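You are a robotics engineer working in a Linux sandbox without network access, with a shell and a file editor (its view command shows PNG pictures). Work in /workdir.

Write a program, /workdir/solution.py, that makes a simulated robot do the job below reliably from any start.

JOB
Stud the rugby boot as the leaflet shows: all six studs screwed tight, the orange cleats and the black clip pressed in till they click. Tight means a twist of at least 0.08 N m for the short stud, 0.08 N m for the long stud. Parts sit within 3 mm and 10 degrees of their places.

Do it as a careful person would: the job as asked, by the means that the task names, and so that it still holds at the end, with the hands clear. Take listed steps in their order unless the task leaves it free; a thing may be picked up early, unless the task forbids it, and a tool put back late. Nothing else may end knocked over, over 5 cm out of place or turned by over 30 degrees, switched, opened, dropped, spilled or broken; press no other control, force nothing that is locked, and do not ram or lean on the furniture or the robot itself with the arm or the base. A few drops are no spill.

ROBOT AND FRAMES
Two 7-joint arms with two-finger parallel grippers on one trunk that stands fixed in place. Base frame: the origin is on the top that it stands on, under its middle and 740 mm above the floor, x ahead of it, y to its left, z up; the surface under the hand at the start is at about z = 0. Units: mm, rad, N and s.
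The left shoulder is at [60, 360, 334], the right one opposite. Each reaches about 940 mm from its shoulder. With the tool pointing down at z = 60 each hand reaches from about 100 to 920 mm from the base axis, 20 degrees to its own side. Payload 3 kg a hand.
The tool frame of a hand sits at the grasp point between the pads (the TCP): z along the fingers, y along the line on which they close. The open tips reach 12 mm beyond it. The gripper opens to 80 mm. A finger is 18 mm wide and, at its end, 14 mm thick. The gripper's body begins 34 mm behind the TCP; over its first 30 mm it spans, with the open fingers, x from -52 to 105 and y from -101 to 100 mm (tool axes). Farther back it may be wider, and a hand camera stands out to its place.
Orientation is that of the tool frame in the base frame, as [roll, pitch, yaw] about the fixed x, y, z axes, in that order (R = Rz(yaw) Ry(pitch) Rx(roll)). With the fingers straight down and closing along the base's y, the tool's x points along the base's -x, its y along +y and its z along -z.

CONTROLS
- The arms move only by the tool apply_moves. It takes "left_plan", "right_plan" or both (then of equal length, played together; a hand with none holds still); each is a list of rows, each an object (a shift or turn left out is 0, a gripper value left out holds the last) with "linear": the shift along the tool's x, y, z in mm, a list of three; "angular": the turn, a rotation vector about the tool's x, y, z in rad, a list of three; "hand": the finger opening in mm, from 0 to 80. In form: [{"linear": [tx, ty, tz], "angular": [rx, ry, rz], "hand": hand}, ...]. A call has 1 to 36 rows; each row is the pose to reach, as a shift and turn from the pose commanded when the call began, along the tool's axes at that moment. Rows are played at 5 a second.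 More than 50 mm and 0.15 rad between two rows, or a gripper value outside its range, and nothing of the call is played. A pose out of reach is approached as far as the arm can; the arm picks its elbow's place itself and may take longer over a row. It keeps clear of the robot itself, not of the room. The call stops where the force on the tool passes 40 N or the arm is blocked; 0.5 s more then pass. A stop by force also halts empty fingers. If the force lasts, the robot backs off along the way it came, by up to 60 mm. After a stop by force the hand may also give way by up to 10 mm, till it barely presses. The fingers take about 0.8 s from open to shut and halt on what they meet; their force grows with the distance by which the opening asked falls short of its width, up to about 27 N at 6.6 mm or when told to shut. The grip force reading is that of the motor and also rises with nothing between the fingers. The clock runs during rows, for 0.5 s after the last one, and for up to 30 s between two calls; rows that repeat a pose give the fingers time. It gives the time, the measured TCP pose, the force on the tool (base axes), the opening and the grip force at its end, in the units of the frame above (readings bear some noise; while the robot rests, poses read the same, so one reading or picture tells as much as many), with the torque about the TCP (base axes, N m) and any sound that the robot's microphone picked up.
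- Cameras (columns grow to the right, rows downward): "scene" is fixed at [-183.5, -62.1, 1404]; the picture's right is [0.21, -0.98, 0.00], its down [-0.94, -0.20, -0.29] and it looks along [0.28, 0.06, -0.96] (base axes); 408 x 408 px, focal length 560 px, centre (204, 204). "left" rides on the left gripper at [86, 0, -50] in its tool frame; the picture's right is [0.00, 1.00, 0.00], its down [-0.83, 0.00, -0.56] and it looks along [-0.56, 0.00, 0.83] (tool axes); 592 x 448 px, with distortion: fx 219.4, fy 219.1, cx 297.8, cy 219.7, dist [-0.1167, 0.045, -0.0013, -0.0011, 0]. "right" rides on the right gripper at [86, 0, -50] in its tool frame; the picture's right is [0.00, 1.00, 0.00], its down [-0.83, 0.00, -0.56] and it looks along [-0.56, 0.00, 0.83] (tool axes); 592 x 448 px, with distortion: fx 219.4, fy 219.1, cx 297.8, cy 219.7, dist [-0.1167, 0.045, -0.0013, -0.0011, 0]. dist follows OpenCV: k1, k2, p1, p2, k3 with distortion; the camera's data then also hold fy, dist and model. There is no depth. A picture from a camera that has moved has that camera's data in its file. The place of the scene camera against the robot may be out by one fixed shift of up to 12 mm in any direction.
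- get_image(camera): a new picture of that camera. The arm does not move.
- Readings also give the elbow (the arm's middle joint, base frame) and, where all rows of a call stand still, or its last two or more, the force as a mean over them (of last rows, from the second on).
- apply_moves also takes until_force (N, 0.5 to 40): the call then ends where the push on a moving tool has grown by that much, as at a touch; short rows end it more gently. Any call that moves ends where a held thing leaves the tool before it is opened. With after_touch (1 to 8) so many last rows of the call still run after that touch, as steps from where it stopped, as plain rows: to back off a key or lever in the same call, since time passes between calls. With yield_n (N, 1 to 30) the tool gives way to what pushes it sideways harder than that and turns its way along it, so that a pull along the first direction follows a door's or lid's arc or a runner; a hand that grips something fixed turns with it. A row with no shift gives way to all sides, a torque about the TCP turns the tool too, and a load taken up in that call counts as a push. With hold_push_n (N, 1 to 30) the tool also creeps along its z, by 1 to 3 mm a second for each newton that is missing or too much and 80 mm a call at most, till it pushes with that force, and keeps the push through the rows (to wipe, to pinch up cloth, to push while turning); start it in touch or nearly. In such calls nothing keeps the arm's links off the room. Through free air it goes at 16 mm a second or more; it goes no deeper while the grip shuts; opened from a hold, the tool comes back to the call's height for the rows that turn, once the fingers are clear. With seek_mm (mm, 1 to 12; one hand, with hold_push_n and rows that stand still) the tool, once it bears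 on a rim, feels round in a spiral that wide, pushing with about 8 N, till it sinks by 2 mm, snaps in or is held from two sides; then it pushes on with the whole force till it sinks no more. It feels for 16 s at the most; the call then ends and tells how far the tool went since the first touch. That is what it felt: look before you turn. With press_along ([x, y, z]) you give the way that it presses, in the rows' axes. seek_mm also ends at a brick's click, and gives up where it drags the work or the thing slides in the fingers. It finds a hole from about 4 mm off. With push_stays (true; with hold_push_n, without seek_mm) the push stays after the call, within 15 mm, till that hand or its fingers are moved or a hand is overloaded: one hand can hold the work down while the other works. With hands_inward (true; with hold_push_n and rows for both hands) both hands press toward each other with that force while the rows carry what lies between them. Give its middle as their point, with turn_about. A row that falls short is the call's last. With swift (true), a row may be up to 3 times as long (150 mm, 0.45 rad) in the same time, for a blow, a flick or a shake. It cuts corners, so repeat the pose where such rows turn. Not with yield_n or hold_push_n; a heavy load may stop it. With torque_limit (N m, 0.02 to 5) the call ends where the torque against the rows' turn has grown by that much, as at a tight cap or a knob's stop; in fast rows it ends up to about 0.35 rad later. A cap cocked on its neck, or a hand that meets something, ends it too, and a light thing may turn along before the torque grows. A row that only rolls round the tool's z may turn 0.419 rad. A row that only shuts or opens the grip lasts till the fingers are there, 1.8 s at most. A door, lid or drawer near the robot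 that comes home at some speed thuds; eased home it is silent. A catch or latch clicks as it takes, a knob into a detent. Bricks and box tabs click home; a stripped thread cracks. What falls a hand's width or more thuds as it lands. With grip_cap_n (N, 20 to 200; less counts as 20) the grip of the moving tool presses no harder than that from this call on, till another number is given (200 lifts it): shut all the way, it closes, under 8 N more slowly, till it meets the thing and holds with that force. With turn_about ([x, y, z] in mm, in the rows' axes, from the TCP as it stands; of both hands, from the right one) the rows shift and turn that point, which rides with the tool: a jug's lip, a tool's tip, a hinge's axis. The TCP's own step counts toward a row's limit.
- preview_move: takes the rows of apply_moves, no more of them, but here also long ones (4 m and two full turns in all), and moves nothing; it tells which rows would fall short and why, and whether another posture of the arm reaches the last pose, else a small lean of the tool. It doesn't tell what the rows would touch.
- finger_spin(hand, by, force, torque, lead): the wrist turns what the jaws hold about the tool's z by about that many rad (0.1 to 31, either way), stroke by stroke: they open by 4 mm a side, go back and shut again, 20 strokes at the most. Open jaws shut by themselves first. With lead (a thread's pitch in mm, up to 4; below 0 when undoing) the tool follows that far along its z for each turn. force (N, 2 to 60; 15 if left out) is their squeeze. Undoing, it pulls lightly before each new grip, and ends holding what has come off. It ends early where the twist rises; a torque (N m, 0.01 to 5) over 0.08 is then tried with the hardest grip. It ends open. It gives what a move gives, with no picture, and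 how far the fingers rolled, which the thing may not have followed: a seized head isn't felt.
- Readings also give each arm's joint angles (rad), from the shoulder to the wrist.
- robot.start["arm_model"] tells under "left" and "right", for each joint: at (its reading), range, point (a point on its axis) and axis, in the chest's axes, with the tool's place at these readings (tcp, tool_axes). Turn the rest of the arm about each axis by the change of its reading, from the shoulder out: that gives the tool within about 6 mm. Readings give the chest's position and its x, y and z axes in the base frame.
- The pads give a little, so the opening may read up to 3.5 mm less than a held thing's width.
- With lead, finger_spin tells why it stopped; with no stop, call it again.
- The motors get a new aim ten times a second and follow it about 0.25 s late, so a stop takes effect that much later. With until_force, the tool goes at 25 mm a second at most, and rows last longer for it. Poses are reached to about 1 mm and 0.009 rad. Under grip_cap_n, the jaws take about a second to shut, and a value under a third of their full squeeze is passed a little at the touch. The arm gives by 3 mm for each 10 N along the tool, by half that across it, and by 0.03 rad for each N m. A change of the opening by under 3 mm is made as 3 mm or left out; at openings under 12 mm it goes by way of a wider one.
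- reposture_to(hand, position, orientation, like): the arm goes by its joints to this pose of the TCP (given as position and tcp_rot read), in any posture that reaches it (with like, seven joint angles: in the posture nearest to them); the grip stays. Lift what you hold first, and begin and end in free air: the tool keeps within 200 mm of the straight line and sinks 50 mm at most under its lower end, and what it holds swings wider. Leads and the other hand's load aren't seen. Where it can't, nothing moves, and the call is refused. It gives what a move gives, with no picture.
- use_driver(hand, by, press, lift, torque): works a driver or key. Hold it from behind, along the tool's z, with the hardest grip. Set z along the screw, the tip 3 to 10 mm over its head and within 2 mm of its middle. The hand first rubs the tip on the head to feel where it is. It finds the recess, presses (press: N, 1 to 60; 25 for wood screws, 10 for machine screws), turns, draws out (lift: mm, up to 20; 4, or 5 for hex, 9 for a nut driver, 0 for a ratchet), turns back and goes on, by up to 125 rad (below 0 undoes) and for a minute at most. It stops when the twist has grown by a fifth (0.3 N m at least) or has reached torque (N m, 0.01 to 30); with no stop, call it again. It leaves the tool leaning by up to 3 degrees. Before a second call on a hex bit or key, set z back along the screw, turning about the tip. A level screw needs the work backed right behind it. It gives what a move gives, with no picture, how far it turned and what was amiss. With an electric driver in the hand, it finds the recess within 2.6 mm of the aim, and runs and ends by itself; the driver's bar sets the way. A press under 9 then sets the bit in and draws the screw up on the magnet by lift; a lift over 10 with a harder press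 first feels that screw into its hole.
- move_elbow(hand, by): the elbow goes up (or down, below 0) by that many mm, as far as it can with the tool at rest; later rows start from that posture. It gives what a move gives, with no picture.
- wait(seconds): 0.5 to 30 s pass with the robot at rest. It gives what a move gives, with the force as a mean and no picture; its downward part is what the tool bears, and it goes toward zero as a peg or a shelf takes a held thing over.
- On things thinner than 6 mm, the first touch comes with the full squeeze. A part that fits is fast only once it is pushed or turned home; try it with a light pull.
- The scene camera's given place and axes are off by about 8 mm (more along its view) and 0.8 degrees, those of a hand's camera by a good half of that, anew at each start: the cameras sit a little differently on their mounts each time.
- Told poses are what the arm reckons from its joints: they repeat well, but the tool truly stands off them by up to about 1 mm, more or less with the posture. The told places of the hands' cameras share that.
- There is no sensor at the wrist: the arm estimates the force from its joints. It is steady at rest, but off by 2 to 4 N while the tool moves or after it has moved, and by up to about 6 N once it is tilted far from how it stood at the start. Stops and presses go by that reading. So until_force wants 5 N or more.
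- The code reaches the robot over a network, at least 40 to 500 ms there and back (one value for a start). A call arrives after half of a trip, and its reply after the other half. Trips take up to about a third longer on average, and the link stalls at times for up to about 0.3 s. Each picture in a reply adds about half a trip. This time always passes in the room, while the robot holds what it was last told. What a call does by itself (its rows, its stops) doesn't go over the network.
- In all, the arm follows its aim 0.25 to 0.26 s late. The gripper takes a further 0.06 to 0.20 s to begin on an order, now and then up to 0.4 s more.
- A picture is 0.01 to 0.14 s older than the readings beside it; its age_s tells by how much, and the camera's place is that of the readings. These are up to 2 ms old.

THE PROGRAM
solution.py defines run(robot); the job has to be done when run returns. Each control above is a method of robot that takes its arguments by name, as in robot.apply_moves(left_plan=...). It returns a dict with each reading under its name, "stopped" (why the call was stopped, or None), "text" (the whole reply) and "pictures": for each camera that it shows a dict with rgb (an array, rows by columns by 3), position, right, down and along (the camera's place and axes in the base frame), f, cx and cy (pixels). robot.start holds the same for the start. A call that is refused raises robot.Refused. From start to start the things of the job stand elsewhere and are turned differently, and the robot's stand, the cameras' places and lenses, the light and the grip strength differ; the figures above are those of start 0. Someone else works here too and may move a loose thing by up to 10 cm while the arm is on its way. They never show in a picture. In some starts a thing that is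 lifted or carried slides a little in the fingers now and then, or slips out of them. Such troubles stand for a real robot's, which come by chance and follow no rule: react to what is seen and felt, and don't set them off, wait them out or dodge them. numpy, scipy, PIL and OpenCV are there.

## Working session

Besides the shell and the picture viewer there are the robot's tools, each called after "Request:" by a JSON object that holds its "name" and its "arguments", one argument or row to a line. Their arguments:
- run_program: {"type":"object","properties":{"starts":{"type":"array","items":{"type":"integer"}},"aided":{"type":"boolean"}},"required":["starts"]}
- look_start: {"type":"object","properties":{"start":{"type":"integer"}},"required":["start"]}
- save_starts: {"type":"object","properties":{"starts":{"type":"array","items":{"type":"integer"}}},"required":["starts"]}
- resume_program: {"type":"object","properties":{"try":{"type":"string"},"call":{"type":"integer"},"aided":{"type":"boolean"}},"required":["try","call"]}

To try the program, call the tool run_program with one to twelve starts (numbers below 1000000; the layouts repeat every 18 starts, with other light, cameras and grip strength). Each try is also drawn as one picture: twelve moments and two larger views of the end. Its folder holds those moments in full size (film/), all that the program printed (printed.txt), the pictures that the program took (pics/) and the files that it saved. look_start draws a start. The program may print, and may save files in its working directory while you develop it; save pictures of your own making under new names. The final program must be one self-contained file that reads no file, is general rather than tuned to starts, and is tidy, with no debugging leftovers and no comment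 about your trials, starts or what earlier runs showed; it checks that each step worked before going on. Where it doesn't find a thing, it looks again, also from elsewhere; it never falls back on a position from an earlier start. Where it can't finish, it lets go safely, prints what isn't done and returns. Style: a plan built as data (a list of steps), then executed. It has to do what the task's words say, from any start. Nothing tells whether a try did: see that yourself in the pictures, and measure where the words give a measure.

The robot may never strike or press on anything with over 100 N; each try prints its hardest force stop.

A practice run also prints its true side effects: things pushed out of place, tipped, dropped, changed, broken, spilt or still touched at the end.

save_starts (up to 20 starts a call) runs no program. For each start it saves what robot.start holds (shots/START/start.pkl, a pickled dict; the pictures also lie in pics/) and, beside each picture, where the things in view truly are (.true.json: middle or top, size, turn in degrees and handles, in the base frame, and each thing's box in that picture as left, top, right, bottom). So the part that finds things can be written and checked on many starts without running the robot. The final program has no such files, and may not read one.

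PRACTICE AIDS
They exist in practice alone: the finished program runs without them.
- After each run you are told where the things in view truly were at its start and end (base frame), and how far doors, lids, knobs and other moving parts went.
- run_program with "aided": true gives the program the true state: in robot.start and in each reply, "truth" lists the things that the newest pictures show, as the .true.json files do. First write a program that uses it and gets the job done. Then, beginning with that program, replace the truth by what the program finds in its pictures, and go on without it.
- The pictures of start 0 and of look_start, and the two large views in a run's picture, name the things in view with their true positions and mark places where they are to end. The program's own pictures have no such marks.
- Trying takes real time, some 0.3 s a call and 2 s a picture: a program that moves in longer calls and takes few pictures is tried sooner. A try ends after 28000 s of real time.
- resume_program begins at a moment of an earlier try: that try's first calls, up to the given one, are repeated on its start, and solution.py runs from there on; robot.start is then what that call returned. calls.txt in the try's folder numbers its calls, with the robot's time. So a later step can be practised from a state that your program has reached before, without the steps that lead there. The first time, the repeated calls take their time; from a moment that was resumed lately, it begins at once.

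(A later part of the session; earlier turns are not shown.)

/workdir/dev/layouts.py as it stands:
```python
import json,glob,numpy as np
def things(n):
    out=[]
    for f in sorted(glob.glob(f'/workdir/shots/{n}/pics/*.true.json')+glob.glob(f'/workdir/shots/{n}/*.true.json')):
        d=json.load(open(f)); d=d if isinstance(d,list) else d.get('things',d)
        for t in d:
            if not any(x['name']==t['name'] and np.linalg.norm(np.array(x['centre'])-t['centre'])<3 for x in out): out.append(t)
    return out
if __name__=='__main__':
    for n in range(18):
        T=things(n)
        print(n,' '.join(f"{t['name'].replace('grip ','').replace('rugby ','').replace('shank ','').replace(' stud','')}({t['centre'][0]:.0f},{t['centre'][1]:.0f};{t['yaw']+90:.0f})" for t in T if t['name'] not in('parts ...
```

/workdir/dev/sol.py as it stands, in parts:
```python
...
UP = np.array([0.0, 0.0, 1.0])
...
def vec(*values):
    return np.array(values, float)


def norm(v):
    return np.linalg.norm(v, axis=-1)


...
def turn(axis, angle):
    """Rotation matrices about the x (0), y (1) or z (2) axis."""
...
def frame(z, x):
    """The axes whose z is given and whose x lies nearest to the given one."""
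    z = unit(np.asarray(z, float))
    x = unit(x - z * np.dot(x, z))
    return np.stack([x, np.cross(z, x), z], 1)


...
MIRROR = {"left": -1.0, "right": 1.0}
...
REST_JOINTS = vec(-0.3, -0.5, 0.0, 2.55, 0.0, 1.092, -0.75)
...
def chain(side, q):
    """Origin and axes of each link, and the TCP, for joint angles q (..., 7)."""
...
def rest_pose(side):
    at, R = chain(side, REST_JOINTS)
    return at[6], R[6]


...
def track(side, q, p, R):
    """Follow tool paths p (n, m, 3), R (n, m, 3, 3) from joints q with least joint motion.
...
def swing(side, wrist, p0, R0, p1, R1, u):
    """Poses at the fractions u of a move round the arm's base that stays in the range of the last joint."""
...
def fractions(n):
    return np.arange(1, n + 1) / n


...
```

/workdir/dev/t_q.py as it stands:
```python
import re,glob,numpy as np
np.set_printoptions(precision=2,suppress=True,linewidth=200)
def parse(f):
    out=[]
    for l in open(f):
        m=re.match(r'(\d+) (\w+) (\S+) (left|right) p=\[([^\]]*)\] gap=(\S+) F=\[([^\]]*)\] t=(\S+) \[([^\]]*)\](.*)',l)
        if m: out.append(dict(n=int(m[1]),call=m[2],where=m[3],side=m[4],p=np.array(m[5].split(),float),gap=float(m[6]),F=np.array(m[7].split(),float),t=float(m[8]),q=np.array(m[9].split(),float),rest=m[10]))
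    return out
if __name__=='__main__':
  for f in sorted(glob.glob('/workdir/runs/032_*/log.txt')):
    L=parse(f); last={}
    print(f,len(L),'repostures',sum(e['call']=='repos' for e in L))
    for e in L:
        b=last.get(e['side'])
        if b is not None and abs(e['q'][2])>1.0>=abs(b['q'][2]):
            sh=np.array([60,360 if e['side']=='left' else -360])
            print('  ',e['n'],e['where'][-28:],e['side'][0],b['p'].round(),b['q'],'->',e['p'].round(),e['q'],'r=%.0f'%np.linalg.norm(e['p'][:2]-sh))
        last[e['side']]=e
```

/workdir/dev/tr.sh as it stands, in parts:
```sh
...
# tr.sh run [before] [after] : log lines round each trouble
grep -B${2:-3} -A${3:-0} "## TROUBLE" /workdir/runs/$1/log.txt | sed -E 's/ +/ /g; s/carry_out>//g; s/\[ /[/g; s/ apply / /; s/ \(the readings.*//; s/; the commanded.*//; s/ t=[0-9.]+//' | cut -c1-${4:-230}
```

```bash
cd /workdir/dev; cat offl.py; cat t_grip.py; cat > t_q4.py <<'E'
from t_q import parse
import glob
exec(open('sol.py').read())
np.set_printoptions(precision=2,suppress=True,linewidth=200)
res=[]
for f in sorted(glob.glob('/workdir/runs/032_*/log.txt')):
    L=parse(f); last={}
    for e in L:
        b=last.get(e['side']); last[e['side']]=e
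        if b is None or not e['where'].endswith('reach'): continue
        s=e['side']; (a0,R0),(a1,R1)=chain(s,b['q']),chain(s,e['q'])
        p0,p1=a0[6],a1[6]
        if norm(p1-p0)<100: continue
        # interpolate with the wrist's true winding
        ps,Rs=swing(s,b['q'][6],p0,R0[6],p1,R1[6],fractions(24))
        q,room=track(s,b['q'],ps[None],Rs[None])
        d=np.abs(q[0,-1]-e['q']).max(); el=norm(np.array(chain(s,q[0,-1])[0][3:5])-np.array(a1[3:5])).max()
        res.append((el,d,room[0],q[0,:,3].max(),f[-10:-8],e['n'],e['where'][-25:],b['q'],e['q'],q[0,-1]))
el=np.array([r[0] for r in res]); room=np.array([r[2] for r in res])
for lo,hi in ((-2,0),(0,.07),(.07,.15),(.15,.25),(.25,.35),(.35,.5),(.5,3)):
    m=(room>lo)&(room<=hi)
    if m.any(): print(lo,hi,m.sum(),np.percentile(el[m],[50,90,99,100]).round())
for r in sorted(res,key=lambda r:-r[0])[:45]: print('%.0f d%.2f room%.2f q4 %.2f'%r[:4],*r[4:])
E
python t_q4.py
```

```text
# offline world from saved truth
import sys; sys.path.insert(0,'/workdir/dev')
exec(open('/workdir/dev/sol.py').read()); exec(open('/workdir/dev/dbg.py').read()); exec(open('/workdir/dev/truthrig.py').read())
from layouts import things as _things
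BOOTS={1:(306,-100),4:(356,-50),13:(356,50)}
ODD={(12,'cleat holder'):dict(centre=[295,-150,8],yaw=-110),(17,'stud holder'):dict(centre=[345,215,8],yaw=-105)}
def layout(n):
    T=_things(n); names=[t['name'] for t in T]
    if 'rugby boot' not in names: T.append(dict(name='rugby boot',centre=[*BOOTS[n],79],size=[248,88,95],yaw=-90))
    B=vec(*[t for t in T if t['name']=='rugby boot'][0]['centre'])
    for name,off,size,z in (('stud holder',(10,235),(84,132,16),8),('cleat holder',(10,-240),(92,132,16),8),('parts bin',(245,445),(150,235,125),63),('clipboard',(245,-445),(320,230,18),9)):
        if name not in names and (n,name) in ODD: T.append(dict(name=name,size=size,**ODD[n,name]))
        elif name not in names: T.append(dict(name=name,centre=[B[0]+off[0],B[1]+off[1],z],size=size,yaw=-90))
    return T
import glob
class FakeArm:
    def __init__(s,d,side): s.side=side; s.d=d; s.camera_fix=np.zeros(6)
    def measured(s): r=s.d['read']; return vec(*r[s.side+'_position']),Rotation.from_euler('xyz',r[s.side+'_tcp_rot']).as_matrix()
    def hand_boxes(s): return np.vstack([finger_boxes(s.d['read'][s.side+'_finger_gap']),HAND_BODY])
def load(f):
    d=pickle.load(open(f,'rb')); v=View(d['pic'],FakeArm(d,'left' if f.endswith('left.pkl') else 'right')); v.d=d; v.f=f
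    if d.get('fix') is not None: v.correct(d['fix'])
    return v
def loads(pat): return [load(f) for f in sorted(glob.glob('/workdir/runs/'+pat))]
def save(ims,cols,name='/workdir/v.png'):
    H=max(i.shape[0] for i in ims);W=max(i.shape[1] for i in ims)
    o=np.zeros(((len(ims)+cols-1)//cols*H,cols*W,3),np.uint8)
    for k,i in enumerate(ims):
        if i.ndim==2: i=np.dstack([i]*3)
        o[k//cols*H:k//cols*H+i.shape[0],k%cols*W:k%cols*W+i.shape[1]]=np.clip(i,0,255)
    cv2.imwrite(name,o[...,::-1])
def true_scene(n):
    T=layout(n); S=Scene(); B=[t for t in T if 'boot' in t['name']][0]['centre']; S.boot=vec(B[0],B[1],SOLE_Z,0,0,0); S.jig=S.boot.copy()
    S.parts=[true_part(t) for t in T if t['name'] in KIND]; true_fixtures(S,T)
    return S
def draw(v,boxes,s=3,col=(0,255,0),im=None):
    if im is None: im=np.ascontiguousarray(cv2.resize(v.rgb,None,fx=s,fy=s,interpolation=cv2.INTER_CUBIC).clip(0,255).astype(np.uint8))
    for b in boxes:
        for ax in range(3):
            for s1 in(-1,1):
                for s2 in(-1,1):
                    c=np.zeros((9,3)); c[:,ax]=np.linspace(-1,1,9); c[:,(ax+1)%3]=s1; c[:,(ax+2)%3]=s2
                    uv=v.project(b[3]+(c*b[4])@b[:3].T)
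                    cv2.polylines(im,[((uv+.5)*s).astype(np.int32)],False,col,1)
    return im
def crop(v,im,pt,s,h):
    c=((v.project(pt)+.5)*s).astype(int); im=np.pad(im,((h,h),(h,h),(0,0))); return im[max(c[1],0):c[1]+2*h,max(c[0],0):c[0]+2*h]

def pushed(n):
    S=true_scene(n); lf=[t for t in layout(n) if t['name']=='leaflet'][0]; rel=lf['centre'][0]-S.boot[0]; lf['centre'][0]+=min(296-rel,42); lf['yaw']=-90; S.leaflet=true_leaflet(lf); return S
def calibrated(pat,S):
    V=loads(pat); pose=S.boot
    for side in SIDES:
        W=[v for v in V if v.f.endswith(side+'.pkl')]; C=[v for v in W if 'calib' in v.f]
        for v in C: v.correct(np.zeros(6))
        sg=sum((sight_boot(v,pose,PLACES)[1] for v in C),[]); pose,fix,seen=fit_boot(sg,pose,np.zeros(6)); print(side,pose,fix,len(seen))
        for v in W: v.correct(fix)
    return V
import os
def run_views(folder):
    V=loads(folder+'/*.pkl'); fix={v.side:v.d['fix'] for v in V}
    for v in V: v.correct(fix[v.side]); v.tag=os.path.basename(v.f).split('_',1)[1].rsplit('_',1)[0]; v.n=int(os.path.basename(v.f)[:4]); v.T=v.d['truth'] or []
    return V
def loose(T): return [true_part(t) for t in T if t['name'] in KIND and t['centre'][2]<40]
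def target(v,V=None):
    P=loose(v.T)
    if not P: return None
    if v.tag in('hover','confirm'): p,R=FakeArm(v.d,v.side).measured(); aim=p[:2]
    else: aim=v.p[:2]
    return min(P,key=lambda q:norm(q.xy-aim))
D=[18,19,20,23,24,25,26,30,31,32,33,35]
exec(open('/workdir/dev/offl.py').read())
from multiprocessing import Pool
H={'left':0,'right':0}
def one(n):
    S=pushed(n); s=''; t0=time.time(); order=list(SHAPES)
    for part in sorted(S.parts,key=lambda p:order.index(p.kind)):
        k=order.index(part.kind); S.fitted=[p for p in PLACES if order.index(p.kind)<=k]
        th=replace(S,parts=[p for p in S.parts if order.index(p.kind)>=k]).things(part)
        r=next(ranked(loose_grips(part),th,H,4),None) or next(ranked(loose_grips(part),th,H,0.1),None)
        if not r: s+=f'\n    NONE {part.kind} {part.rest} {part.xy} yaw {np.degrees(part.yaw):.0f} floor {part.floor} boot={S.boot[:2]}'; continue
        side,b=r; sd=next(ranked(set_downs(S,part,b,H),th,{side:0},4),None); v=next(ranked(view_poses(part.middle(),S.tall_things(),b.R,[]),th,H,10),None)
        rc=reach_cost(side,b.p[None],b.R[None],th)[0]
        if b.cost+rc>10 or sd is None or v is None:
            s+=f"\n    {part.kind} {part.rest} {part.xy} {part.xy-S.boot[:2]} {side} cost {b.cost:.1f}+{rc:.1f} room {room_for(b.p[None],b.R[None],b.opening[None],th)[0]:.1f} pitch {np.arcsin(b.R[2,0]):.2f} askew {np.degrees(wrap(heading(-b.R[:,0])-part.yaw)):.0f} spare {b.opening-b.width:.0f}"
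            s+=f" | down {sd and round(sd[1].cost,1)} | view {v and round(v[1].cost,1)}"
    return f'{n} {time.time()-t0:.0f}s {len(S.parts)} {s}'
with Pool(2) as P:
    for s in P.imap(one,eval(sys.argv[1])): print(s,flush=True)
-2 0 2 [144. 212. 227. 229.]
0 0.07 20 [ 15. 188. 346. 376.]
0.07 0.15 25 [  6.  60. 242. 294.]
0.15 0.25 314 [  2.  31. 280. 296.]
0.25 0.35 228 [  2.  18. 110. 317.]
0.35 0.5 351 [  1.   5.  34. 136.]
0.5 3 403 [ 1.  8. 30. 53.]
376 d2.28 room0.06 q4 2.98 48 347 ch>hand_over>travel>reach [-0.63  0.11  0.34  2.98 -0.6   0.06  0.08] [-0.04 -0.61  0.84  2.69  1.53  0.91 -1.83] [-1.23  0.83  1.87  2.78 -0.75  0.21 -0.32]
317 d2.30 room0.27 q4 2.76 49 235 ch>hand_over>travel>reach [ 0.52  0.49  0.64  2.4  -0.71  0.44  1.44] [ 0.53 -0.43  0.32  2.71  1.35  0.62 -1.78] [-1.22  0.94  1.82  2.76 -0.95  0.29 -0.18]
296 d1.51 room0.20 q4 2.84 37 1371 ch>hand_over>travel>reach [ 0.16  0.6   0.65  2.22 -0.9   0.52 -1.68] [ 0.09 -0.55  0.72  2.7   1.49  0.84 -1.83] [-1.36  0.7   2.12  2.84 -0.02  0.13 -0.86]
295 d1.43 room0.21 q4 2.83 45 510 ch>hand_over>travel>reach [ 0.92  0.79  0.13  1.65 -0.15  0.71  1.09] [-0.04 -0.61  0.83  2.7   1.53  0.92 -1.84] [-1.42  0.63  2.26  2.83  0.36  0.15 -1.13]
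294 d1.51 room0.13 q4 2.91 43 128 ch>hand_over>travel>reach [-1.03  0.2   0.5   2.83 -0.63  0.17 -2.03] [-0.2  -0.72  0.95  2.7   1.59  1.05 -1.84] [-1.57  0.53  2.46  2.79  0.78  0.22 -1.44]
284 d1.48 room0.22 q4 2.82 37 448 ch>hand_over>travel>reach [ 0.79  0.78  0.42  1.76 -0.46  0.71 -1.34] [-0.04 -0.61  0.83  2.7   1.53  0.92 -1.83] [-1.45  0.61  2.31  2.82  0.49  0.16 -1.21]
281 d1.48 room0.21 q4 2.82 51 555 ch>hand_over>travel>reach [ 1.15  0.91  0.12  1.42 -0.12  0.82  1.3 ] [-0.01 -0.59  0.81  2.7   1.52  0.9  -1.82] [-1.44  0.61  2.29  2.82  0.45  0.16 -1.18]
277 d1.57 room0.19 q4 2.85 49 405 ch>hand_over>travel>reach [-0.49  0.28  0.55  2.69 -0.62  0.25 -0.42] [ 0.21 -0.5   0.62  2.7   1.45  0.76 -1.81] [-1.36  0.7   2.1   2.84 -0.09  0.13 -0.79]
266 d1.83 room0.21 q4 2.82 56 526 ch>hand_over>travel>reach [ 0.61  0.74  0.32  1.79 -0.35  0.67  1.13] [ 0.47 -0.44  0.39  2.71  1.38  0.64 -1.79] [-1.3   0.76  1.98  2.82 -0.45  0.15 -0.53]
264 d1.64 room0.20 q4 2.84 48 746 ch>hand_over>travel>reach [ 0.5   0.8   0.5   1.73 -0.57  0.83 -0.36] [ 0.28 -0.47  0.55  2.7   1.42  0.72 -1.8 ] [-1.36  0.7   2.09  2.84 -0.1   0.14 -0.79]
255 d1.63 room0.20 q4 2.84 53 225 ch>hand_over>travel>reach [ 0.59  0.65  0.62  2.11 -0.69  0.59 -1.4 ] [ 0.23 -0.49  0.6   2.7   1.44  0.74 -1.82] [-1.4   0.66  2.19  2.84  0.14  0.13 -0.97]
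244 d1.67 room0.20 q4 2.84 48 435 ch>hand_over>travel>reach [ 0.71  0.73  0.57  1.93 -0.63  0.67 -1.43] [ 0.25 -0.49  0.59  2.71  1.44  0.74 -1.81] [-1.42  0.64  2.24  2.84  0.28  0.14 -1.06]
229 d2.79 room-1.00 q4 2.77 50 554 free_up>relocate>go>reach [-0.95 -0.56  2.21  2.75  0.01 -0.09  1.3 ] [ 0.69  0.23  0.64  2.53  1.02  0.09 -1.54] [-2.1   0.2   2.8   2.77 -0.32  0.05 -0.51]
218 d1.59 room0.06 q4 2.74 43 318 ree_up>make_room>go>reach [-0.1   0.03  0.24  2.74 -0.02  0.37  1.72] [ 0.    0.27  0.33  2.37 -1.83  0.25  2.06] [ 1.52  0.72 -1.26  2.41 -1.25 -0.41  1.89]
215 d1.80 room0.23 q4 2.80 56 963 ch>hand_over>travel>reach [ 0.07  0.45  0.41  2.39 -0.69  0.32 -2.19] [ 0.24 -0.49  0.59  2.7   1.43  0.75 -1.81] [-1.51  0.58  2.39  2.8   0.61  0.19 -1.31]
211 d2.07 room0.19 q4 2.84 56 805 ch>hand_over>travel>reach [ 0.85  0.5   0.42  2.26 -0.27  0.49  1.11] [ 0.71 -0.41  0.16  2.72  1.31  0.55 -1.76] [-1.36  0.71  2.08  2.84 -0.13  0.13 -0.76]
208 d1.95 room0.20 q4 2.84 37 727 ch>hand_over>travel>reach [ 0.84  0.55  0.55  2.2  -0.65  0.6  -0.44] [ 0.56 -0.42  0.3   2.71  1.35  0.61 -1.79] [-1.39  0.66  2.19  2.84  0.18  0.14 -1.  ]
203 d2.09 room0.20 q4 2.83 49 495 ch>hand_over>travel>reach [ 0.85  0.48  0.41  2.3  -0.44  0.43  0.54] [ 0.74 -0.4   0.14  2.71  1.3   0.54 -1.75] [-1.35  0.69  2.1   2.83 -0.07  0.13 -0.8 ]
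199 d1.97 room0.21 q4 2.83 51 1046 ch>hand_over>travel>reach [ 0.84  0.7   0.24  1.82 -0.12  0.68  1.13] [ 0.55 -0.42  0.31  2.71  1.35  0.61 -1.78] [-1.42  0.64  2.24  2.83  0.3   0.15 -1.07]
185 d1.93 room0.23 q4 2.81 56 901 ch>hand_over>travel>reach [ 0.63  0.41  0.52  2.47 -0.82  0.36 -1.62] [ 0.48 -0.41  0.41  2.7   1.3   0.62 -1.83] [-1.45  0.57  2.31  2.81  0.38  0.19 -1.22]
184 d5.56 room0.06 q4 2.22 49 841 insert>fetch>go>reach [ 0.41  0.04  0.24  2.23  0.03  0.83 -2.58] [ 0.64  0.89  0.64  1.73 -0.67  0.7  -3.54] [ 1.57  0.79 -0.37  1.74  0.54  0.66  2.02]
183 d2.06 room0.20 q4 2.84 50 666 ch>hand_over>travel>reach [ 0.75  0.5   0.52  2.29 -0.62  0.56 -0.39] [ 0.62 -0.42  0.25  2.72  1.34  0.58 -1.78] [-1.44  0.63  2.28  2.84  0.39  0.14 -1.14]
177 d2.23 room0.20 q4 2.84 50 111 ch>hand_over>travel>reach [ 0.08  0.35  0.33  2.53 -0.37  0.31  0.72] [ 0.85 -0.4   0.03  2.72  1.25  0.51 -1.73] [-1.38  0.67  2.16  2.84  0.1   0.15 -0.93]
152 d1.10 room0.34 q4 2.70 56 323 ch>hand_over>travel>reach [ 0.36  0.31  0.06  2.56 -0.06  0.28  0.48] [ 1.44 -0.48 -0.53  2.76  0.94  0.29 -1.54] [ 0.34 -0.46  0.5   2.7   1.4   0.7  -1.8 ]
136 d0.73 room0.36 q4 2.68 43 197 vey>sweep>look_from>reach [ 0.17  0.38  0.83  2.67 -0.96  0.35 -2.04] [-1.17  0.18  2.02  2.36 -0.14  0.95 -0.94] [-0.49 -0.29  1.29  2.35  0.38  1.   -1.33]
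130 d0.95 room0.22 q4 2.82 53 649 ch>hand_over>travel>reach [ 0.89  0.21  0.25  2.77 -0.3   0.18  0.76] [ 1.43 -0.48 -0.52  2.76  0.97  0.28 -1.55] [ 0.48 -0.43  0.37  2.71  1.37  0.63 -1.78]
118 d0.71 room0.06 q4 2.98 37 1179 free_up>relocate>go>reach [-0.38  0.6   0.86  2.66  0.02 -0.17 -1.13] [-1.57  0.45  1.81  3.03  0.99  0.26 -0.14] [-2.18  0.14  2.52  2.98  1.37  0.57 -0.37]
113 d0.71 room0.33 q4 2.70 37 202 ch>hand_over>travel>reach [ 0.78  0.59  0.15  2.03 -0.17  0.53  0.7 ] [ 0.75 -0.41  0.12  2.72  1.3   0.53 -1.77] [ 0.04 -0.57  0.76  2.7   1.5   0.85 -1.84]
102 d0.90 room0.06 q4 2.98 45 735 fetch>inspect>go>reach [ 0.95 -0.24  0.18  2.75  0.08  0.63 -0.12] [ 0.8  -0.31 -0.05  3.01 -0.03  0.44 -0.39] [ 0.09 -0.41  0.85  2.98  0.64  0.53 -0.84]
102 d0.61 room0.31 q4 2.72 53 982 ch>hand_over>travel>reach [ 1.29  0.32 -0.02  2.5   0.12  0.4   0.42] [ 1.6  -0.55 -0.71  2.79  0.73  0.2  -1.38] [ 0.99 -0.41 -0.1   2.72  1.22  0.45 -1.71]
98 d0.48 room0.06 q4 2.98 51 900 relocate>go>retire>reach [ 0.5   0.14  0.29  2.79  2.41  0.17 -2.81] [-0.63 -0.52  0.3   2.55  0.16  1.1  -0.89] [-1.11 -0.67  0.72  2.53  0.45  1.19 -1.14]
96 d0.55 room0.30 q4 2.74 39 787 ch>hand_over>travel>reach [ 1.45  0.41 -0.13  2.33  0.22  0.48  0.35] [ 1.62 -0.56 -0.73  2.81  0.64  0.19 -1.31] [ 1.09 -0.41 -0.18  2.74  1.16  0.41 -1.67]
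94 d0.73 room0.33 q4 2.71 49 317 ch>hand_over>travel>reach [ 1.2   0.43  0.1   2.32 -0.1   0.39  0.41] [ 1.26 -0.43 -0.36  2.74  1.09  0.36 -1.65] [ 0.53 -0.42  0.33  2.71  1.35  0.62 -1.79]
94 d0.71 room0.32 q4 2.72 53 554 ch>hand_over>travel>reach [ 1.18  0.48  0.12  2.24 -0.15  0.43  0.08] [ 1.18 -0.43 -0.27  2.75  1.15  0.38 -1.68] [ 0.47 -0.44  0.39  2.72  1.39  0.64 -1.8 ]
88 d0.34 room0.06 q4 2.79 49 872 ch>hand_over>retire>reach [-1.57  0.54  2.46  2.79  0.77  0.23 -1.42] [-2.46  0.77  2.29  2.51 -0.58  1.26 -0.26] [-2.8   0.59  2.56  2.53 -0.34  1.14 -0.47]
85 d0.32 room0.06 q4 2.81 48 884 ch>hand_over>retire>reach [-1.47  0.59  2.34  2.81  0.58  0.16 -1.29] [-2.48  0.78  2.3   2.52 -0.58  1.25 -0.25] [-2.8   0.61  2.56  2.54 -0.35  1.14 -0.45]
81 d0.60 room0.34 q4 2.70 53 900 ch>hand_over>travel>reach [ 0.94  0.43  0.35  2.35 -0.33  0.5   0.17] [ 0.93 -0.41 -0.05  2.72  1.25  0.48 -1.75] [ 0.33 -0.46  0.5   2.7   1.42  0.71 -1.82]
79 d0.69 room0.24 q4 2.80 43 244 ch>hand_over>travel>reach [ 1.56  0.23 -0.24  2.72  0.3   0.21  1.82] [ 1.75 -0.59 -0.92  2.83 -0.08  0.25 -0.18] [ 1.44 -0.45 -0.49  2.8   0.61  0.31 -0.67]
78 d0.29 room0.11 q4 2.83 49 700 ch>hand_over>retire>reach [-1.39  0.66  2.19  2.84  0.17  0.13 -0.99] [-2.46  0.77  2.29  2.51 -0.58  1.26 -0.26] [-2.75  0.61  2.52  2.53 -0.37  1.15 -0.44]
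74 d0.57 room0.31 q4 2.72 51 651 ch>hand_over>travel>reach [ 1.23  0.68 -0.16  1.85  0.17  0.62  0.96] [ 1.21 -0.43 -0.3   2.75  1.14  0.36 -1.67] [ 0.64 -0.41  0.24  2.72  1.34  0.56 -1.78]
72 d0.45 room0.33 q4 2.71 48 559 ch>hand_over>travel>reach [ 0.05  0.29  0.26  2.61 -0.27  0.26 -1.77] [ 0.57 -0.42  0.29  2.71  1.34  0.6  -1.78] [ 0.12 -0.53  0.69  2.7   1.47  0.81 -1.82]
67 d0.25 room0.12 q4 2.82 39 631 ch>hand_over>retire>reach [-1.39  0.67  2.17  2.83  0.13  0.14 -0.96] [-2.49  0.76  2.31  2.52 -0.57  1.25 -0.27] [-2.74  0.62  2.51  2.54 -0.39  1.16 -0.42]
66 d0.64 room0.25 q4 2.79 45 326 ch>hand_over>travel>reach [ 0.94  0.99  0.38  1.33 -0.41  0.9   1.8 ] [-1.35  0.71  2.06  2.84 -0.18  0.14 -0.74] [-1.24  0.86  1.84  2.79 -0.82  0.23 -0.28]
66 d0.29 room0.28 q4 2.75 39 320 ch>hand_over>travel>reach [-0.21  0.29  0.37  2.65 -0.43  0.25 -1.85] [ 0.24 -0.5   0.59  2.71  1.44  0.75 -1.82] [-0.05 -0.64  0.84  2.71  1.54  0.94 -1.84]
64 d0.44 room0.31 q4 2.73 49 940 ch>hand_over>travel>reach [ 1.4   0.51 -0.11  2.17 -0.07  0.48 -1.2 ] [ 1.38 -0.47 -0.48  2.76  1.    0.31 -1.59] [ 0.94 -0.41 -0.06  2.73  1.23  0.48 -1.73]
```

```bash
cd /workdir/dev; cat > t_ho.py <<'E'
from t_q import parse
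import glob
exec(open('sol.py').read())
np.set_printoptions(precision=2,suppress=True,linewidth=200)
def sigma(side,q):
    at,axes=chain(side,q)
    spin=np.stack([A[...,1] if i%2 else MIRROR[side]*A[...,2] for i,A in enumerate(axes)],-2)
    J=np.concatenate([np.cross(spin,at[6][...,None,:]-np.stack(at,-2))/300,spin],-1)
    return np.linalg.svd(J,compute_uv=False)[...,5]
starts=[]
for f in sorted(glob.glob('/workdir/runs/032_*/log.txt')):
    L=parse(f)
    for a,b in zip(L,L[1:]):
        if a['where'].endswith('fetch>pick>line') and 'hand_over' in b['where']: starts.append(a['q'])
starts=np.array(starts); print(len(starts))
side='right'; s=1
for x in (330,400,430,460,500):
  for z in (300,230):
    for tilt in (0,0.25,-0.25):
      for lean in (45,):
        c,sn=np.cos(np.radians(lean)),np.sin(np.radians(lean))
        R=turn(1,tilt)@frame(vec(0,s*sn,-c),vec(0,-s*c,-sn)); p=vec(x,0,z)
        axes=frame(R[:,0],R[:,2])@turn(2,s*np.pi/2); pt=p-axes[:,2]*22
        Q=[];rooms=[];sg=[]
        for q0 in starts[::3]:
            at,A=chain(side,q0); p0=at[6]
            ps,Rs=swing(side,q0[6],p0+UP*120,A[6],p,R,fractions(20))
            q,room=track(side,q0,np.r_[[p0+UP*60,p0+UP*120],ps][None],np.r_[[A[6]]*2,Rs][None]); Q.append(q[0,-1]); rooms.append(room[0])
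        Q=np.array(Q)
        qt,rt=track('left',REST_JOINTS,*(v[None] for v in swing('left',REST_JOINTS[6],*rest_pose('left'),pt,axes,fractions(20))))
        print(x,z,tilt,'giver',np.median(Q,0),'sd q3 %.2f max %.2f'%(Q[:,2].std(),abs(Q[:,2]).max()),'sig %.3f'%sigma(side,Q).min(),'| taker',qt[0,-1],'sig %.3f'%sigma('left',qt[0,-1]))
print(sigma(side,REST_JOINTS),np.percentile(sigma(side,starts),[0,10,50]))
E
python t_ho.py
```

```text
105
330 300 0 giver [ 0.51 -0.43  0.35  2.72  1.32  0.56 -1.77] sd q3 0.87 max 2.25 sig 0.148 | taker [ 1.26 -0.53 -0.4   2.79  0.91  0.37 -3.08] sig 0.247
330 300 0.25 giver [ 0.39 -0.38  0.36  2.65  1.24  0.82 -1.6 ] sd q3 0.85 max 2.17 sig 0.148 | taker [ 1.   -0.43 -0.26  2.68  1.02  0.71 -3.05] sig 0.378
330 300 -0.25 giver [ 0.64 -0.47  0.34  2.75  1.53  0.28 -2.05] sd q3 0.93 max 2.33 sig 0.092 | taker [ 1.51 -0.61 -0.59  2.91  0.54 -0.   -2.91] sig 0.207
330 230 0 giver [ 0.27 -0.26  0.61  2.7   1.61  0.52 -2.08] sd q3 0.82 max 1.85 sig 0.142 | taker [ 1.49 -0.37 -0.59  2.76  1.35  0.29 -3.53] sig 0.176
330 230 0.25 giver [ 0.19 -0.21  0.58  2.67  1.41  0.75 -1.83] sd q3 0.81 max 1.84 sig 0.148 | taker [ 1.04 -0.27 -0.29  2.7   1.25  0.66 -3.32] sig 0.332
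330 230 -0.25 giver [ 0.31 -0.22  0.67  2.71  1.96  0.25 -2.46] sd q3 0.91 max 1.86 sig 0.089 | taker [ 2.   -0.62 -1.11  2.95  0.49 -0.3  -3.02] sig 0.198
400 300 0 giver [ 0.28 -0.27  0.43  2.56  1.26  0.65 -1.83] sd q3 0.84 max 2.05 sig 0.148 | taker [ 1.01 -0.32 -0.3   2.59  1.05  0.56 -3.28] sig 0.313
400 300 0.25 giver [ 0.18 -0.21  0.44  2.48  1.16  0.89 -1.64] sd q3 0.82 max 1.99 sig 0.148 | taker [ 0.78 -0.24 -0.18  2.5   1.04  0.86 -3.14] sig 0.445
400 300 -0.25 giver [ 0.35 -0.29  0.46  2.6   1.46  0.41 -2.12] sd q3 0.87 max 2.06 sig 0.137 | taker [ 1.46 -0.44 -0.63  2.69  0.99  0.16 -3.39] sig 0.164
400 230 0 giver [ 0.05 -0.1   0.69  2.56  1.45  0.56 -2.08] sd q3 0.84 max 1.75 sig 0.148 | taker [ 1.02 -0.16 -0.3   2.59  1.34  0.53 -3.59] sig 0.289
400 230 0.25 giver [-0.02 -0.05  0.67  2.5   1.28  0.77 -1.82] sd q3 0.82 max 1.82 sig 0.148 | taker [ 0.77 -0.1  -0.15  2.52  1.21  0.8  -3.35] sig 0.408
400 230 -0.25 giver [ 0.02 -0.1   0.79  2.57  1.78  0.36 -2.47] sd q3 0.87 max 1.79 sig 0.133 | taker [ 2.12 -0.62 -1.25  2.71  1.   -0.17 -3.59] sig 0.173
430 300 0 giver [ 0.18 -0.2   0.48  2.48  1.23  0.68 -1.84] sd q3 0.82 max 1.95 sig 0.148 | taker [ 0.89 -0.24 -0.24  2.51  1.08  0.63 -3.33] sig 0.344
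430 300 0.25 giver [ 0.1  -0.13  0.48  2.4   1.13  0.91 -1.64] sd q3 0.80 max 1.89 sig 0.148 | taker [ 0.7  -0.16 -0.14  2.41  1.04  0.9  -3.17] sig 0.465
430 300 -0.25 giver [ 0.22 -0.22  0.52  2.53  1.43  0.44 -2.14] sd q3 0.85 max 1.95 sig 0.148 | taker [ 1.28 -0.32 -0.51  2.59  1.15  0.29 -3.54] sig 0.195
430 230 0 giver [-0.02 -0.03  0.71  2.48  1.4   0.59 -2.07] sd q3 0.81 max 1.70 sig 0.148 | taker [ 0.95 -0.09 -0.28  2.52  1.32  0.59 -3.59] sig 0.317
430 230 0.25 giver [-0.1   0.02  0.71  2.42  1.22  0.79 -1.81] sd q3 0.79 max 1.66 sig 0.148 | taker [ 0.67 -0.03 -0.1   2.44  1.18  0.84 -3.35] sig 0.429
430 230 -0.25 giver [-0.05 -0.04  0.82  2.51  1.71  0.39 -2.46] sd q3 0.87 max 1.83 sig 0.118 | taker [ 2.13 -0.58 -1.33  2.64  0.95 -0.09 -3.58] sig 0.201
460 300 0 giver [ 0.08 -0.12  0.54  2.4   1.19  0.7  -1.85] sd q3 0.80 max 1.84 sig 0.148 | taker [ 0.79 -0.16 -0.19  2.43  1.08  0.69 -3.36] sig 0.372
460 300 0.25 giver [ 0.01 -0.05  0.53  2.32  1.09  0.92 -1.64] sd q3 0.79 max 1.75 sig 0.148 | taker [ 0.61 -0.08 -0.1   2.33  1.03  0.95 -3.18] sig 0.477
460 300 -0.25 giver [ 0.12 -0.16  0.57  2.46  1.39  0.48 -2.14] sd q3 0.83 max 1.85 sig 0.148 | taker [ 1.23 -0.24 -0.52  2.51  1.17  0.37 -3.59] sig 0.224
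460 230 0 giver [-0.13  0.05  0.78  2.41  1.33  0.59 -2.05] sd q3 0.79 max 1.72 sig 0.148 | taker [ 0.76 -0.02 -0.15  2.44  1.29  0.64 -3.59] sig 0.345
460 230 0.25 giver [-0.15  0.1   0.73  2.35  1.14  0.78 -1.78] sd q3 0.77 max 1.84 sig 0.148 | taker [ 0.58  0.04 -0.05  2.35  1.15  0.87 -3.35] sig 0.445
460 230 -0.25 giver [-0.13  0.02  0.86  2.44  1.63  0.42 -2.44] sd q3 0.83 max 1.85 sig 0.141 | taker [ 2.18 -0.54 -1.42  2.57  0.91 -0.02 -3.57] sig 0.236
500 300 0 giver [-0.05 -0.02  0.62  2.3   1.13  0.72 -1.84] sd q3 0.79 max 1.66 sig 0.108 | taker [ 0.66 -0.06 -0.11  2.31  1.08  0.75 -3.38] sig 0.400
500 300 0.25 giver [-0.09  0.06  0.6   2.21  1.01  0.93 -1.62] sd q3 0.77 max 1.79 sig 0.148 | taker [ 0.51  0.02 -0.04  2.2   1.01  0.99 -3.19] sig 0.480
500 300 -0.25 giver [-0.04 -0.05  0.68  2.36  1.32  0.49 -2.13] sd q3 0.83 max 1.81 sig 0.148 | taker [ 1.51 -0.17 -0.85  2.41  1.12  0.41 -3.59] sig 0.225
500 230 0 giver [-0.26  0.16  0.87  2.31  1.19  0.56 -1.99] sd q3 0.76 max 1.88 sig 0.148 | taker [ 0.62  0.07 -0.06  2.33  1.24  0.69 -3.57] sig 0.370
500 230 0.25 giver [-0.23  0.22  0.78  2.24  1.02  0.77 -1.72] sd q3 0.75 max 2.02 sig 0.148 | taker [ 0.48  0.13  0.01  2.23  1.1   0.91 -3.33] sig 0.456
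500 230 -0.25 giver [-0.24  0.14  0.93  2.35  1.48  0.36 -2.39] sd q3 0.80 max 1.87 sig 0.148 | taker [ 2.27 -0.51 -1.57  2.47  0.85  0.06 -3.55] sig 0.296
0.5473453228251953 [0.06 0.15 0.31]
```

```bash
cd /workdir/dev; grep -h "hand_over>grip>line" /workdir/runs/032_start{39,45}/log.txt | sed -E 's/ +/ /g; s/carry_out>//g' | grep -v "p=\[43" | cut -d' ' -f1,4- | cut -c1-170 | head -16; sed -n 1,200p dbg.py | head -60
```

```text
106 right p=[ 431.6 -474.4 340.5] gap=26.0 F=[-0.4 -0.9 -0.9] t=195.4 [-0.08 -0.5 -0.2 2.54 -0.11 1.1 -0.66] 
120 right p=[329.3 -20.2 312.8] gap=15.5 F=[-2.6 -0.4 2.6] t=218.3 [ 1.56 -0.68 -0.77 2.86 0.37 0.22 -2.71] 
121 left p=[329.7 0.1 301. ] gap=18.9 F=[-2.6 2.7 0.4] t=219.6 [ 0.34 -0.46 0.51 2.71 1.4 0.7 -1.79] 
194 right p=[ 430.4 -474.9 339.7] gap=25.4 F=[-0.4 1.4 -1.1] t=490.0 [-0.28 -0.5 -0.02 2.55 -0.01 1.09 -0.74] 
208 right p=[329.7 -20.8 311.1] gap=14.9 F=[-1.3 0.1 0.1] t=512.2 [ 1.36 -0.57 -0.51 2.81 0.82 0.33 -3.03] 
209 left p=[329.5 0. 299.8] gap=19.5 F=[0.7 4.7 1.4] t=513.5 [ 0.32 -0.46 0.52 2.71 1.41 0.71 -1.8 ] 
318 right p=[ 430.6 -474.6 340. ] gap=26.4 F=[-0.2 0.2 -0.7] t=841.3 [-0.28 -0.5 -0.02 2.55 -0.01 1.09 -0.74] 
333 right p=[329.5 -19.4 309.8] gap=14.9 F=[-2.1 0.7 1. ] t=864.5 [ 1.36 -0.56 -0.5 2.81 0.82 0.31 -3.03] 
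334 left p=[329.7 0.4 299.2] gap=19.5 F=[0. 4.4 1.9] t=866.0 [ 0.24 -0.48 0.59 2.7 1.45 0.75 -1.82] 
428 left p=[329.6 21.3 311.1] gap=14.9 F=[-1.4 4.8 2.6] t=1159.0 [ 1.34 -0.57 -0.5 2.81 0.83 0.33 -3.04] 
429 right p=[329.9 -0. 300.3] gap=19.2 F=[-1.8 1. 0.9] t=1160.5 [-1.37 0.69 2.13 2.84 -0.02 0.14 -0.84] 
514 right p=[ 430.2 -474.4 339.5] gap=26.4 F=[-0.1 0.9 0.2] t=1451.7 [-0.29 -0.5 -0.01 2.55 -0.01 1.09 -0.74] 
529 right p=[329.3 -20.7 309.8] gap=15.8 F=[-2.4 -1.1 -0.8] t=1475.1 [ 1.35 -0.57 -0.5 2.82 0.83 0.32 -3.04] 
530 left p=[330.2 0.5 299.5] gap=19.2 F=[-2. 4.6 2.9] t=1476.5 [ 0.33 -0.46 0.5 2.71 1.42 0.7 -1.82] 
627 left p=[329.9 21.1 310.2] gap=14.9 F=[-2.9 6.1 2.5] t=1773.4 [ 1.36 -0.57 -0.52 2.81 0.82 0.32 -3.04] 
628 right p=[330.3 0.5 299.9] gap=19.2 F=[-2.3 1.5 1.3] t=1774.7 [-1.39 0.67 2.17 2.83 0.13 0.14 -0.96] 

# ---- development helpers
import pickle, time, json, traceback
np.set_printoptions(precision=2, suppress=True, linewidth=170)
def extra(r):
    return [l for l in r['text'].split('\n') if not l.startswith(('left_','right_','chest','time','left joints','right joints','stops so far'))]
def dump(rig, side, r, tag):
    pickle.dump(dict(pic=r['pictures'][side],read={k:v for k,v in rig.last.items() if k not in('pictures','text','truth')},truth=r.get('truth'),fix=rig.arms[side].camera_fix),open(f'{rig.calls:04d}_{tag}_{side}.pkl','wb'))
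def st(a): return f"{a.side} p={a.measured()[0]} gap={a.gap()} F={a.reading('contact_force')} t={a.rig.last['time']}"
def tshow(r,names=('boot','stud','cleat','clip')):
    return ' | '.join(f"{t['name'][:7]} {t['centre']} y{t['yaw']} t{t['tilt']} {t['foot_top_z']}" for t in r['truth'] if t['name'].split()[-1] in names and t['centre'][2]>50)
KIND={'long stud':'long stud','short stud':'short stud','grip cleat':'cleat','shank clip':'clip'}
def true_part(t):
    kind=KIND[t['name']]; rest=min(SHAPES[kind].rests,key=lambda r:abs(SHAPES[kind].rests[r][0]-t['tilt']))
    z=t['foot_top_z'][0]; floor=0 if z<6 else 12 if z<14 else 16
    return Part(kind,rest,vec(*t['centre'][:2]),np.radians(t['yaw']+90),floor)
def true_leaflet(t):
    R=turn(2,np.radians(t['yaw']+90)); return vec(*t['centre'])*vec(1,1,0)-R[:,0]*98,R
def true_fixtures(S,T,leaflet=True):
    for t in T:
        if t['name']=='leaflet' and leaflet: S.leaflet=true_leaflet(t)
        if t['name']=='parts bin': S.bins=[box(vec(*t['centre']),vec(*t['size'])/2+10,turn(2,np.radians(t['yaw'])))]
    S.flats=true_flats(T)
def true_flats(T):
    return [box(vec(*t['centre']),vec(*t['size'])/2,turn(2,np.radians(t['yaw']))) for t in T if 'holder' in t['name'] or t['name']=='clipboard']
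```

```bash
cd /workdir/dev; python - <<'E'
s=open('t_ho.py').read()
s=s.replace("for x in (330,400,430,460,500):","for x in (400,430,460):").replace("for z in (300,230):","for z in (240,):").replace("(0,0.25,-0.25)","(0.25,0.45,0.65)").replace("for lean in (45,):","for lean in (45,35,25):").replace("turn(2,s*np.pi/2)","turn(2,-s*np.pi/2)")
s=s.replace("if a['where'].endswith('fetch>pick>line') and 'hand_over' in b['where']:","if a['where'].endswith('fetch>pick>line') and 'hand_over' in b['where'] and a['q'][3]<2.8 and a['p'][2]<60:")
s=s.replace("for q0 in starts[::3]","for q0 in starts[::2]").replace("print(x,z,tilt,","print(x,z,tilt,lean,").replace("'sd q3 %.2f max %.2f'%(Q[:,2].std(),abs(Q[:,2]).max())","'q3',np.percentile(Q[:,2],[0,10,90,100]),'ok %.2f'%np.mean(np.array(rooms)>0.2)")
open('t_ho.py','w').write(s)
E
python t_ho.py
```

```text
93
400 240 0.25 45 giver [ 0.04 -0.08  0.61  2.5   1.27  0.8  -1.8 ] q3 [-0.82 -0.47  1.62  1.75] ok 0.94 sig 0.262 | taker [ 0.28 -0.12  0.32  2.51  1.22  0.85 -0.2 ] sig 0.431
400 240 0.25 35 giver [ 0.15 -0.07  0.52  2.46  1.01  0.78 -1.57] q3 [-0.64 -0.43  1.69  1.83] ok 0.94 sig 0.202 | taker [ 0.35 -0.11  0.22  2.55  1.44  0.91 -0.41] sig 0.442
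400 240 0.25 25 giver [ 0.18 -0.05  0.52  2.42  0.74  0.8  -1.35] q3 [-0.61 -0.4   1.68  1.82] ok 0.94 sig 0.167 | taker [ 0.41 -0.08  0.11  2.59  1.63  1.01 -0.59] sig 0.468
400 240 0.45 45 giver [ 0.02 -0.01  0.56  2.44  1.18  0.97 -1.64] q3 [-0.71 -0.46  1.59  1.64] ok 0.94 sig 0.146 | taker [ 0.22 -0.05  0.32  2.44  1.15  1.02 -0.06] sig 0.485
400 240 0.45 35 giver [ 0.1   0.    0.52  2.38  0.95  0.97 -1.47] q3 [-0.61 -0.42  1.59  1.6 ] ok 0.94 sig 0.150 | taker [ 0.28 -0.05  0.23  2.5   1.36  1.04 -0.23] sig 0.491
400 240 0.45 25 giver [ 0.1   0.03  0.54  2.32  0.72  1.01 -1.3 ] q3 [-0.57 -0.39  1.51  1.68] ok 0.94 sig 0.149 | taker [ 0.34 -0.04  0.14  2.55  1.55  1.1  -0.39] sig 0.504
400 240 0.65 45 giver [-0.04  0.07  0.58  2.37  1.12  1.11 -1.51] q3 [-0.65 -0.45  1.53  1.85] ok 0.94 sig 0.202 | taker [0.18 0.04 0.31 2.37 1.1  1.17 0.07] sig 0.515
400 240 0.65 35 giver [ 0.03  0.1   0.53  2.3   0.91  1.14 -1.36] q3 [-0.61 -0.41  1.48  1.9 ] ok 0.94 sig 0.238 | taker [ 0.23  0.02  0.23  2.44  1.3   1.17 -0.07] sig 0.523
400 240 0.65 25 giver [ 0.05  0.14  0.55  2.22  0.71  1.19 -1.23] q3 [-0.59 -0.37  1.32  1.95] ok 0.94 sig 0.277 | taker [ 0.29  0.02  0.15  2.51  1.5   1.2  -0.22] sig 0.530
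430 240 0.25 45 giver [ 0.01 -0.    0.59  2.42  1.21  0.81 -1.78] q3 [-0.7  -0.44  1.56  1.62] ok 0.94 sig 0.150 | taker [ 0.24 -0.05  0.32  2.43  1.17  0.86 -0.19] sig 0.436
430 240 0.25 35 giver [ 0.08  0.    0.56  2.39  0.95  0.79 -1.56] q3 [-0.58 -0.41  1.58  1.6 ] ok 0.94 sig 0.127 | taker [ 0.3  -0.04  0.23  2.47  1.4   0.92 -0.39] sig 0.451
430 240 0.25 25 giver [ 0.13  0.02  0.53  2.34  0.68  0.82 -1.34] q3 [-0.56 -0.38  1.54  1.62] ok 0.94 sig 0.118 | taker [ 0.35 -0.01  0.13  2.51  1.59  1.02 -0.58] sig 0.479
430 240 0.45 45 giver [-0.04  0.07  0.6   2.36  1.12  0.97 -1.62] q3 [-0.63 -0.43  1.53  1.81] ok 0.94 sig 0.200 | taker [ 0.19  0.02  0.32  2.36  1.1   1.03 -0.04] sig 0.484
430 240 0.45 35 giver [ 0.03  0.08  0.55  2.3   0.89  0.98 -1.45] q3 [-0.6  -0.4   1.49  1.83] ok 0.94 sig 0.223 | taker [ 0.24  0.02  0.24  2.42  1.31  1.05 -0.21] sig 0.494
430 240 0.45 25 giver [ 0.06  0.11  0.55  2.24  0.66  1.02 -1.28] q3 [-0.59 -0.37  1.34  1.87] ok 0.94 sig 0.252 | taker [ 0.29  0.03  0.15  2.47  1.51  1.11 -0.38] sig 0.510
430 240 0.65 45 giver [-0.1   0.15  0.61  2.29  1.06  1.11 -1.48] q3 [-0.62 -0.42  1.47  1.99] ok 0.94 sig 0.288 | taker [0.16 0.11 0.3  2.28 1.05 1.18 0.09] sig 0.508
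430 240 0.65 35 giver [-0.03  0.18  0.57  2.22  0.85  1.14 -1.34] q3 [-0.61 -0.39  1.38  2.02] ok 0.94 sig 0.310 | taker [ 0.19  0.09  0.24  2.35  1.26  1.18 -0.05] sig 0.520
430 240 0.65 25 giver [ 0.03  0.21  0.54  2.13  0.65  1.2  -1.21] q3 [-0.6  -0.34  1.21  2.06] ok 0.94 sig 0.332 | taker [ 0.24  0.08  0.17  2.42  1.46  1.21 -0.2 ] sig 0.531
460 240 0.25 45 giver [-0.05  0.08  0.63  2.34  1.14  0.81 -1.76] q3 [-0.61 -0.4   1.5   1.8 ] ok 0.94 sig 0.222 | taker [ 0.21  0.02  0.32  2.35  1.13  0.88 -0.18] sig 0.439
460 240 0.25 35 giver [ 0.01  0.08  0.59  2.31  0.88  0.8  -1.54] q3 [-0.58 -0.38  1.48  1.79] ok 0.94 sig 0.230 | taker [ 0.25  0.03  0.24  2.39  1.35  0.94 -0.38] sig 0.457
460 240 0.25 25 giver [ 0.08  0.1   0.55  2.26  0.62  0.83 -1.33] q3 [-0.58 -0.35  1.34  1.81] ok 0.94 sig 0.230 | taker [ 0.3   0.05  0.15  2.42  1.54  1.04 -0.56] sig 0.486
460 240 0.45 45 giver [-0.12  0.15  0.65  2.28  1.05  0.96 -1.59] q3 [-0.61 -0.4   1.46  1.96] ok 0.94 sig 0.290 | taker [ 0.16  0.1   0.32  2.27  1.05  1.04 -0.03] sig 0.480
460 240 0.45 35 giver [-0.04  0.16  0.59  2.22  0.82  0.98 -1.42] q3 [-0.6  -0.38  1.39  1.97] ok 0.94 sig 0.301 | taker [ 0.2   0.09  0.25  2.33  1.27  1.06 -0.2 ] sig 0.494
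460 240 0.45 25 giver [ 0.06  0.19  0.52  2.15  0.61  1.04 -1.26] q3 [-0.6  -0.34  1.22  2.  ] ok 0.94 sig 0.316 | taker [ 0.25  0.1   0.17  2.38  1.47  1.12 -0.36] sig 0.512
460 240 0.65 45 giver [-0.14  0.23  0.63  2.2   0.99  1.1  -1.44] q3 [-0.61 -0.39  1.4   2.09] ok 0.94 sig 0.345 | taker [0.14 0.18 0.3  2.18 1.01 1.2  0.11] sig 0.499
460 240 0.65 35 giver [-0.06  0.26  0.57  2.13  0.79  1.15 -1.31] q3 [-0.6  -0.36  1.29  2.12] ok 0.94 sig 0.356 | taker [ 0.16  0.16  0.25  2.26  1.22  1.19 -0.03] sig 0.514
460 240 0.65 25 giver [ 0.04  0.29  0.5   2.04  0.61  1.23 -1.19] q3 [-0.6  -0.31  1.13  2.15] ok 0.94 sig 0.365 | taker [ 0.2   0.15  0.18  2.34  1.42  1.22 -0.17] sig 0.529
0.5473453228251953 [0.15 0.19 0.33]
```

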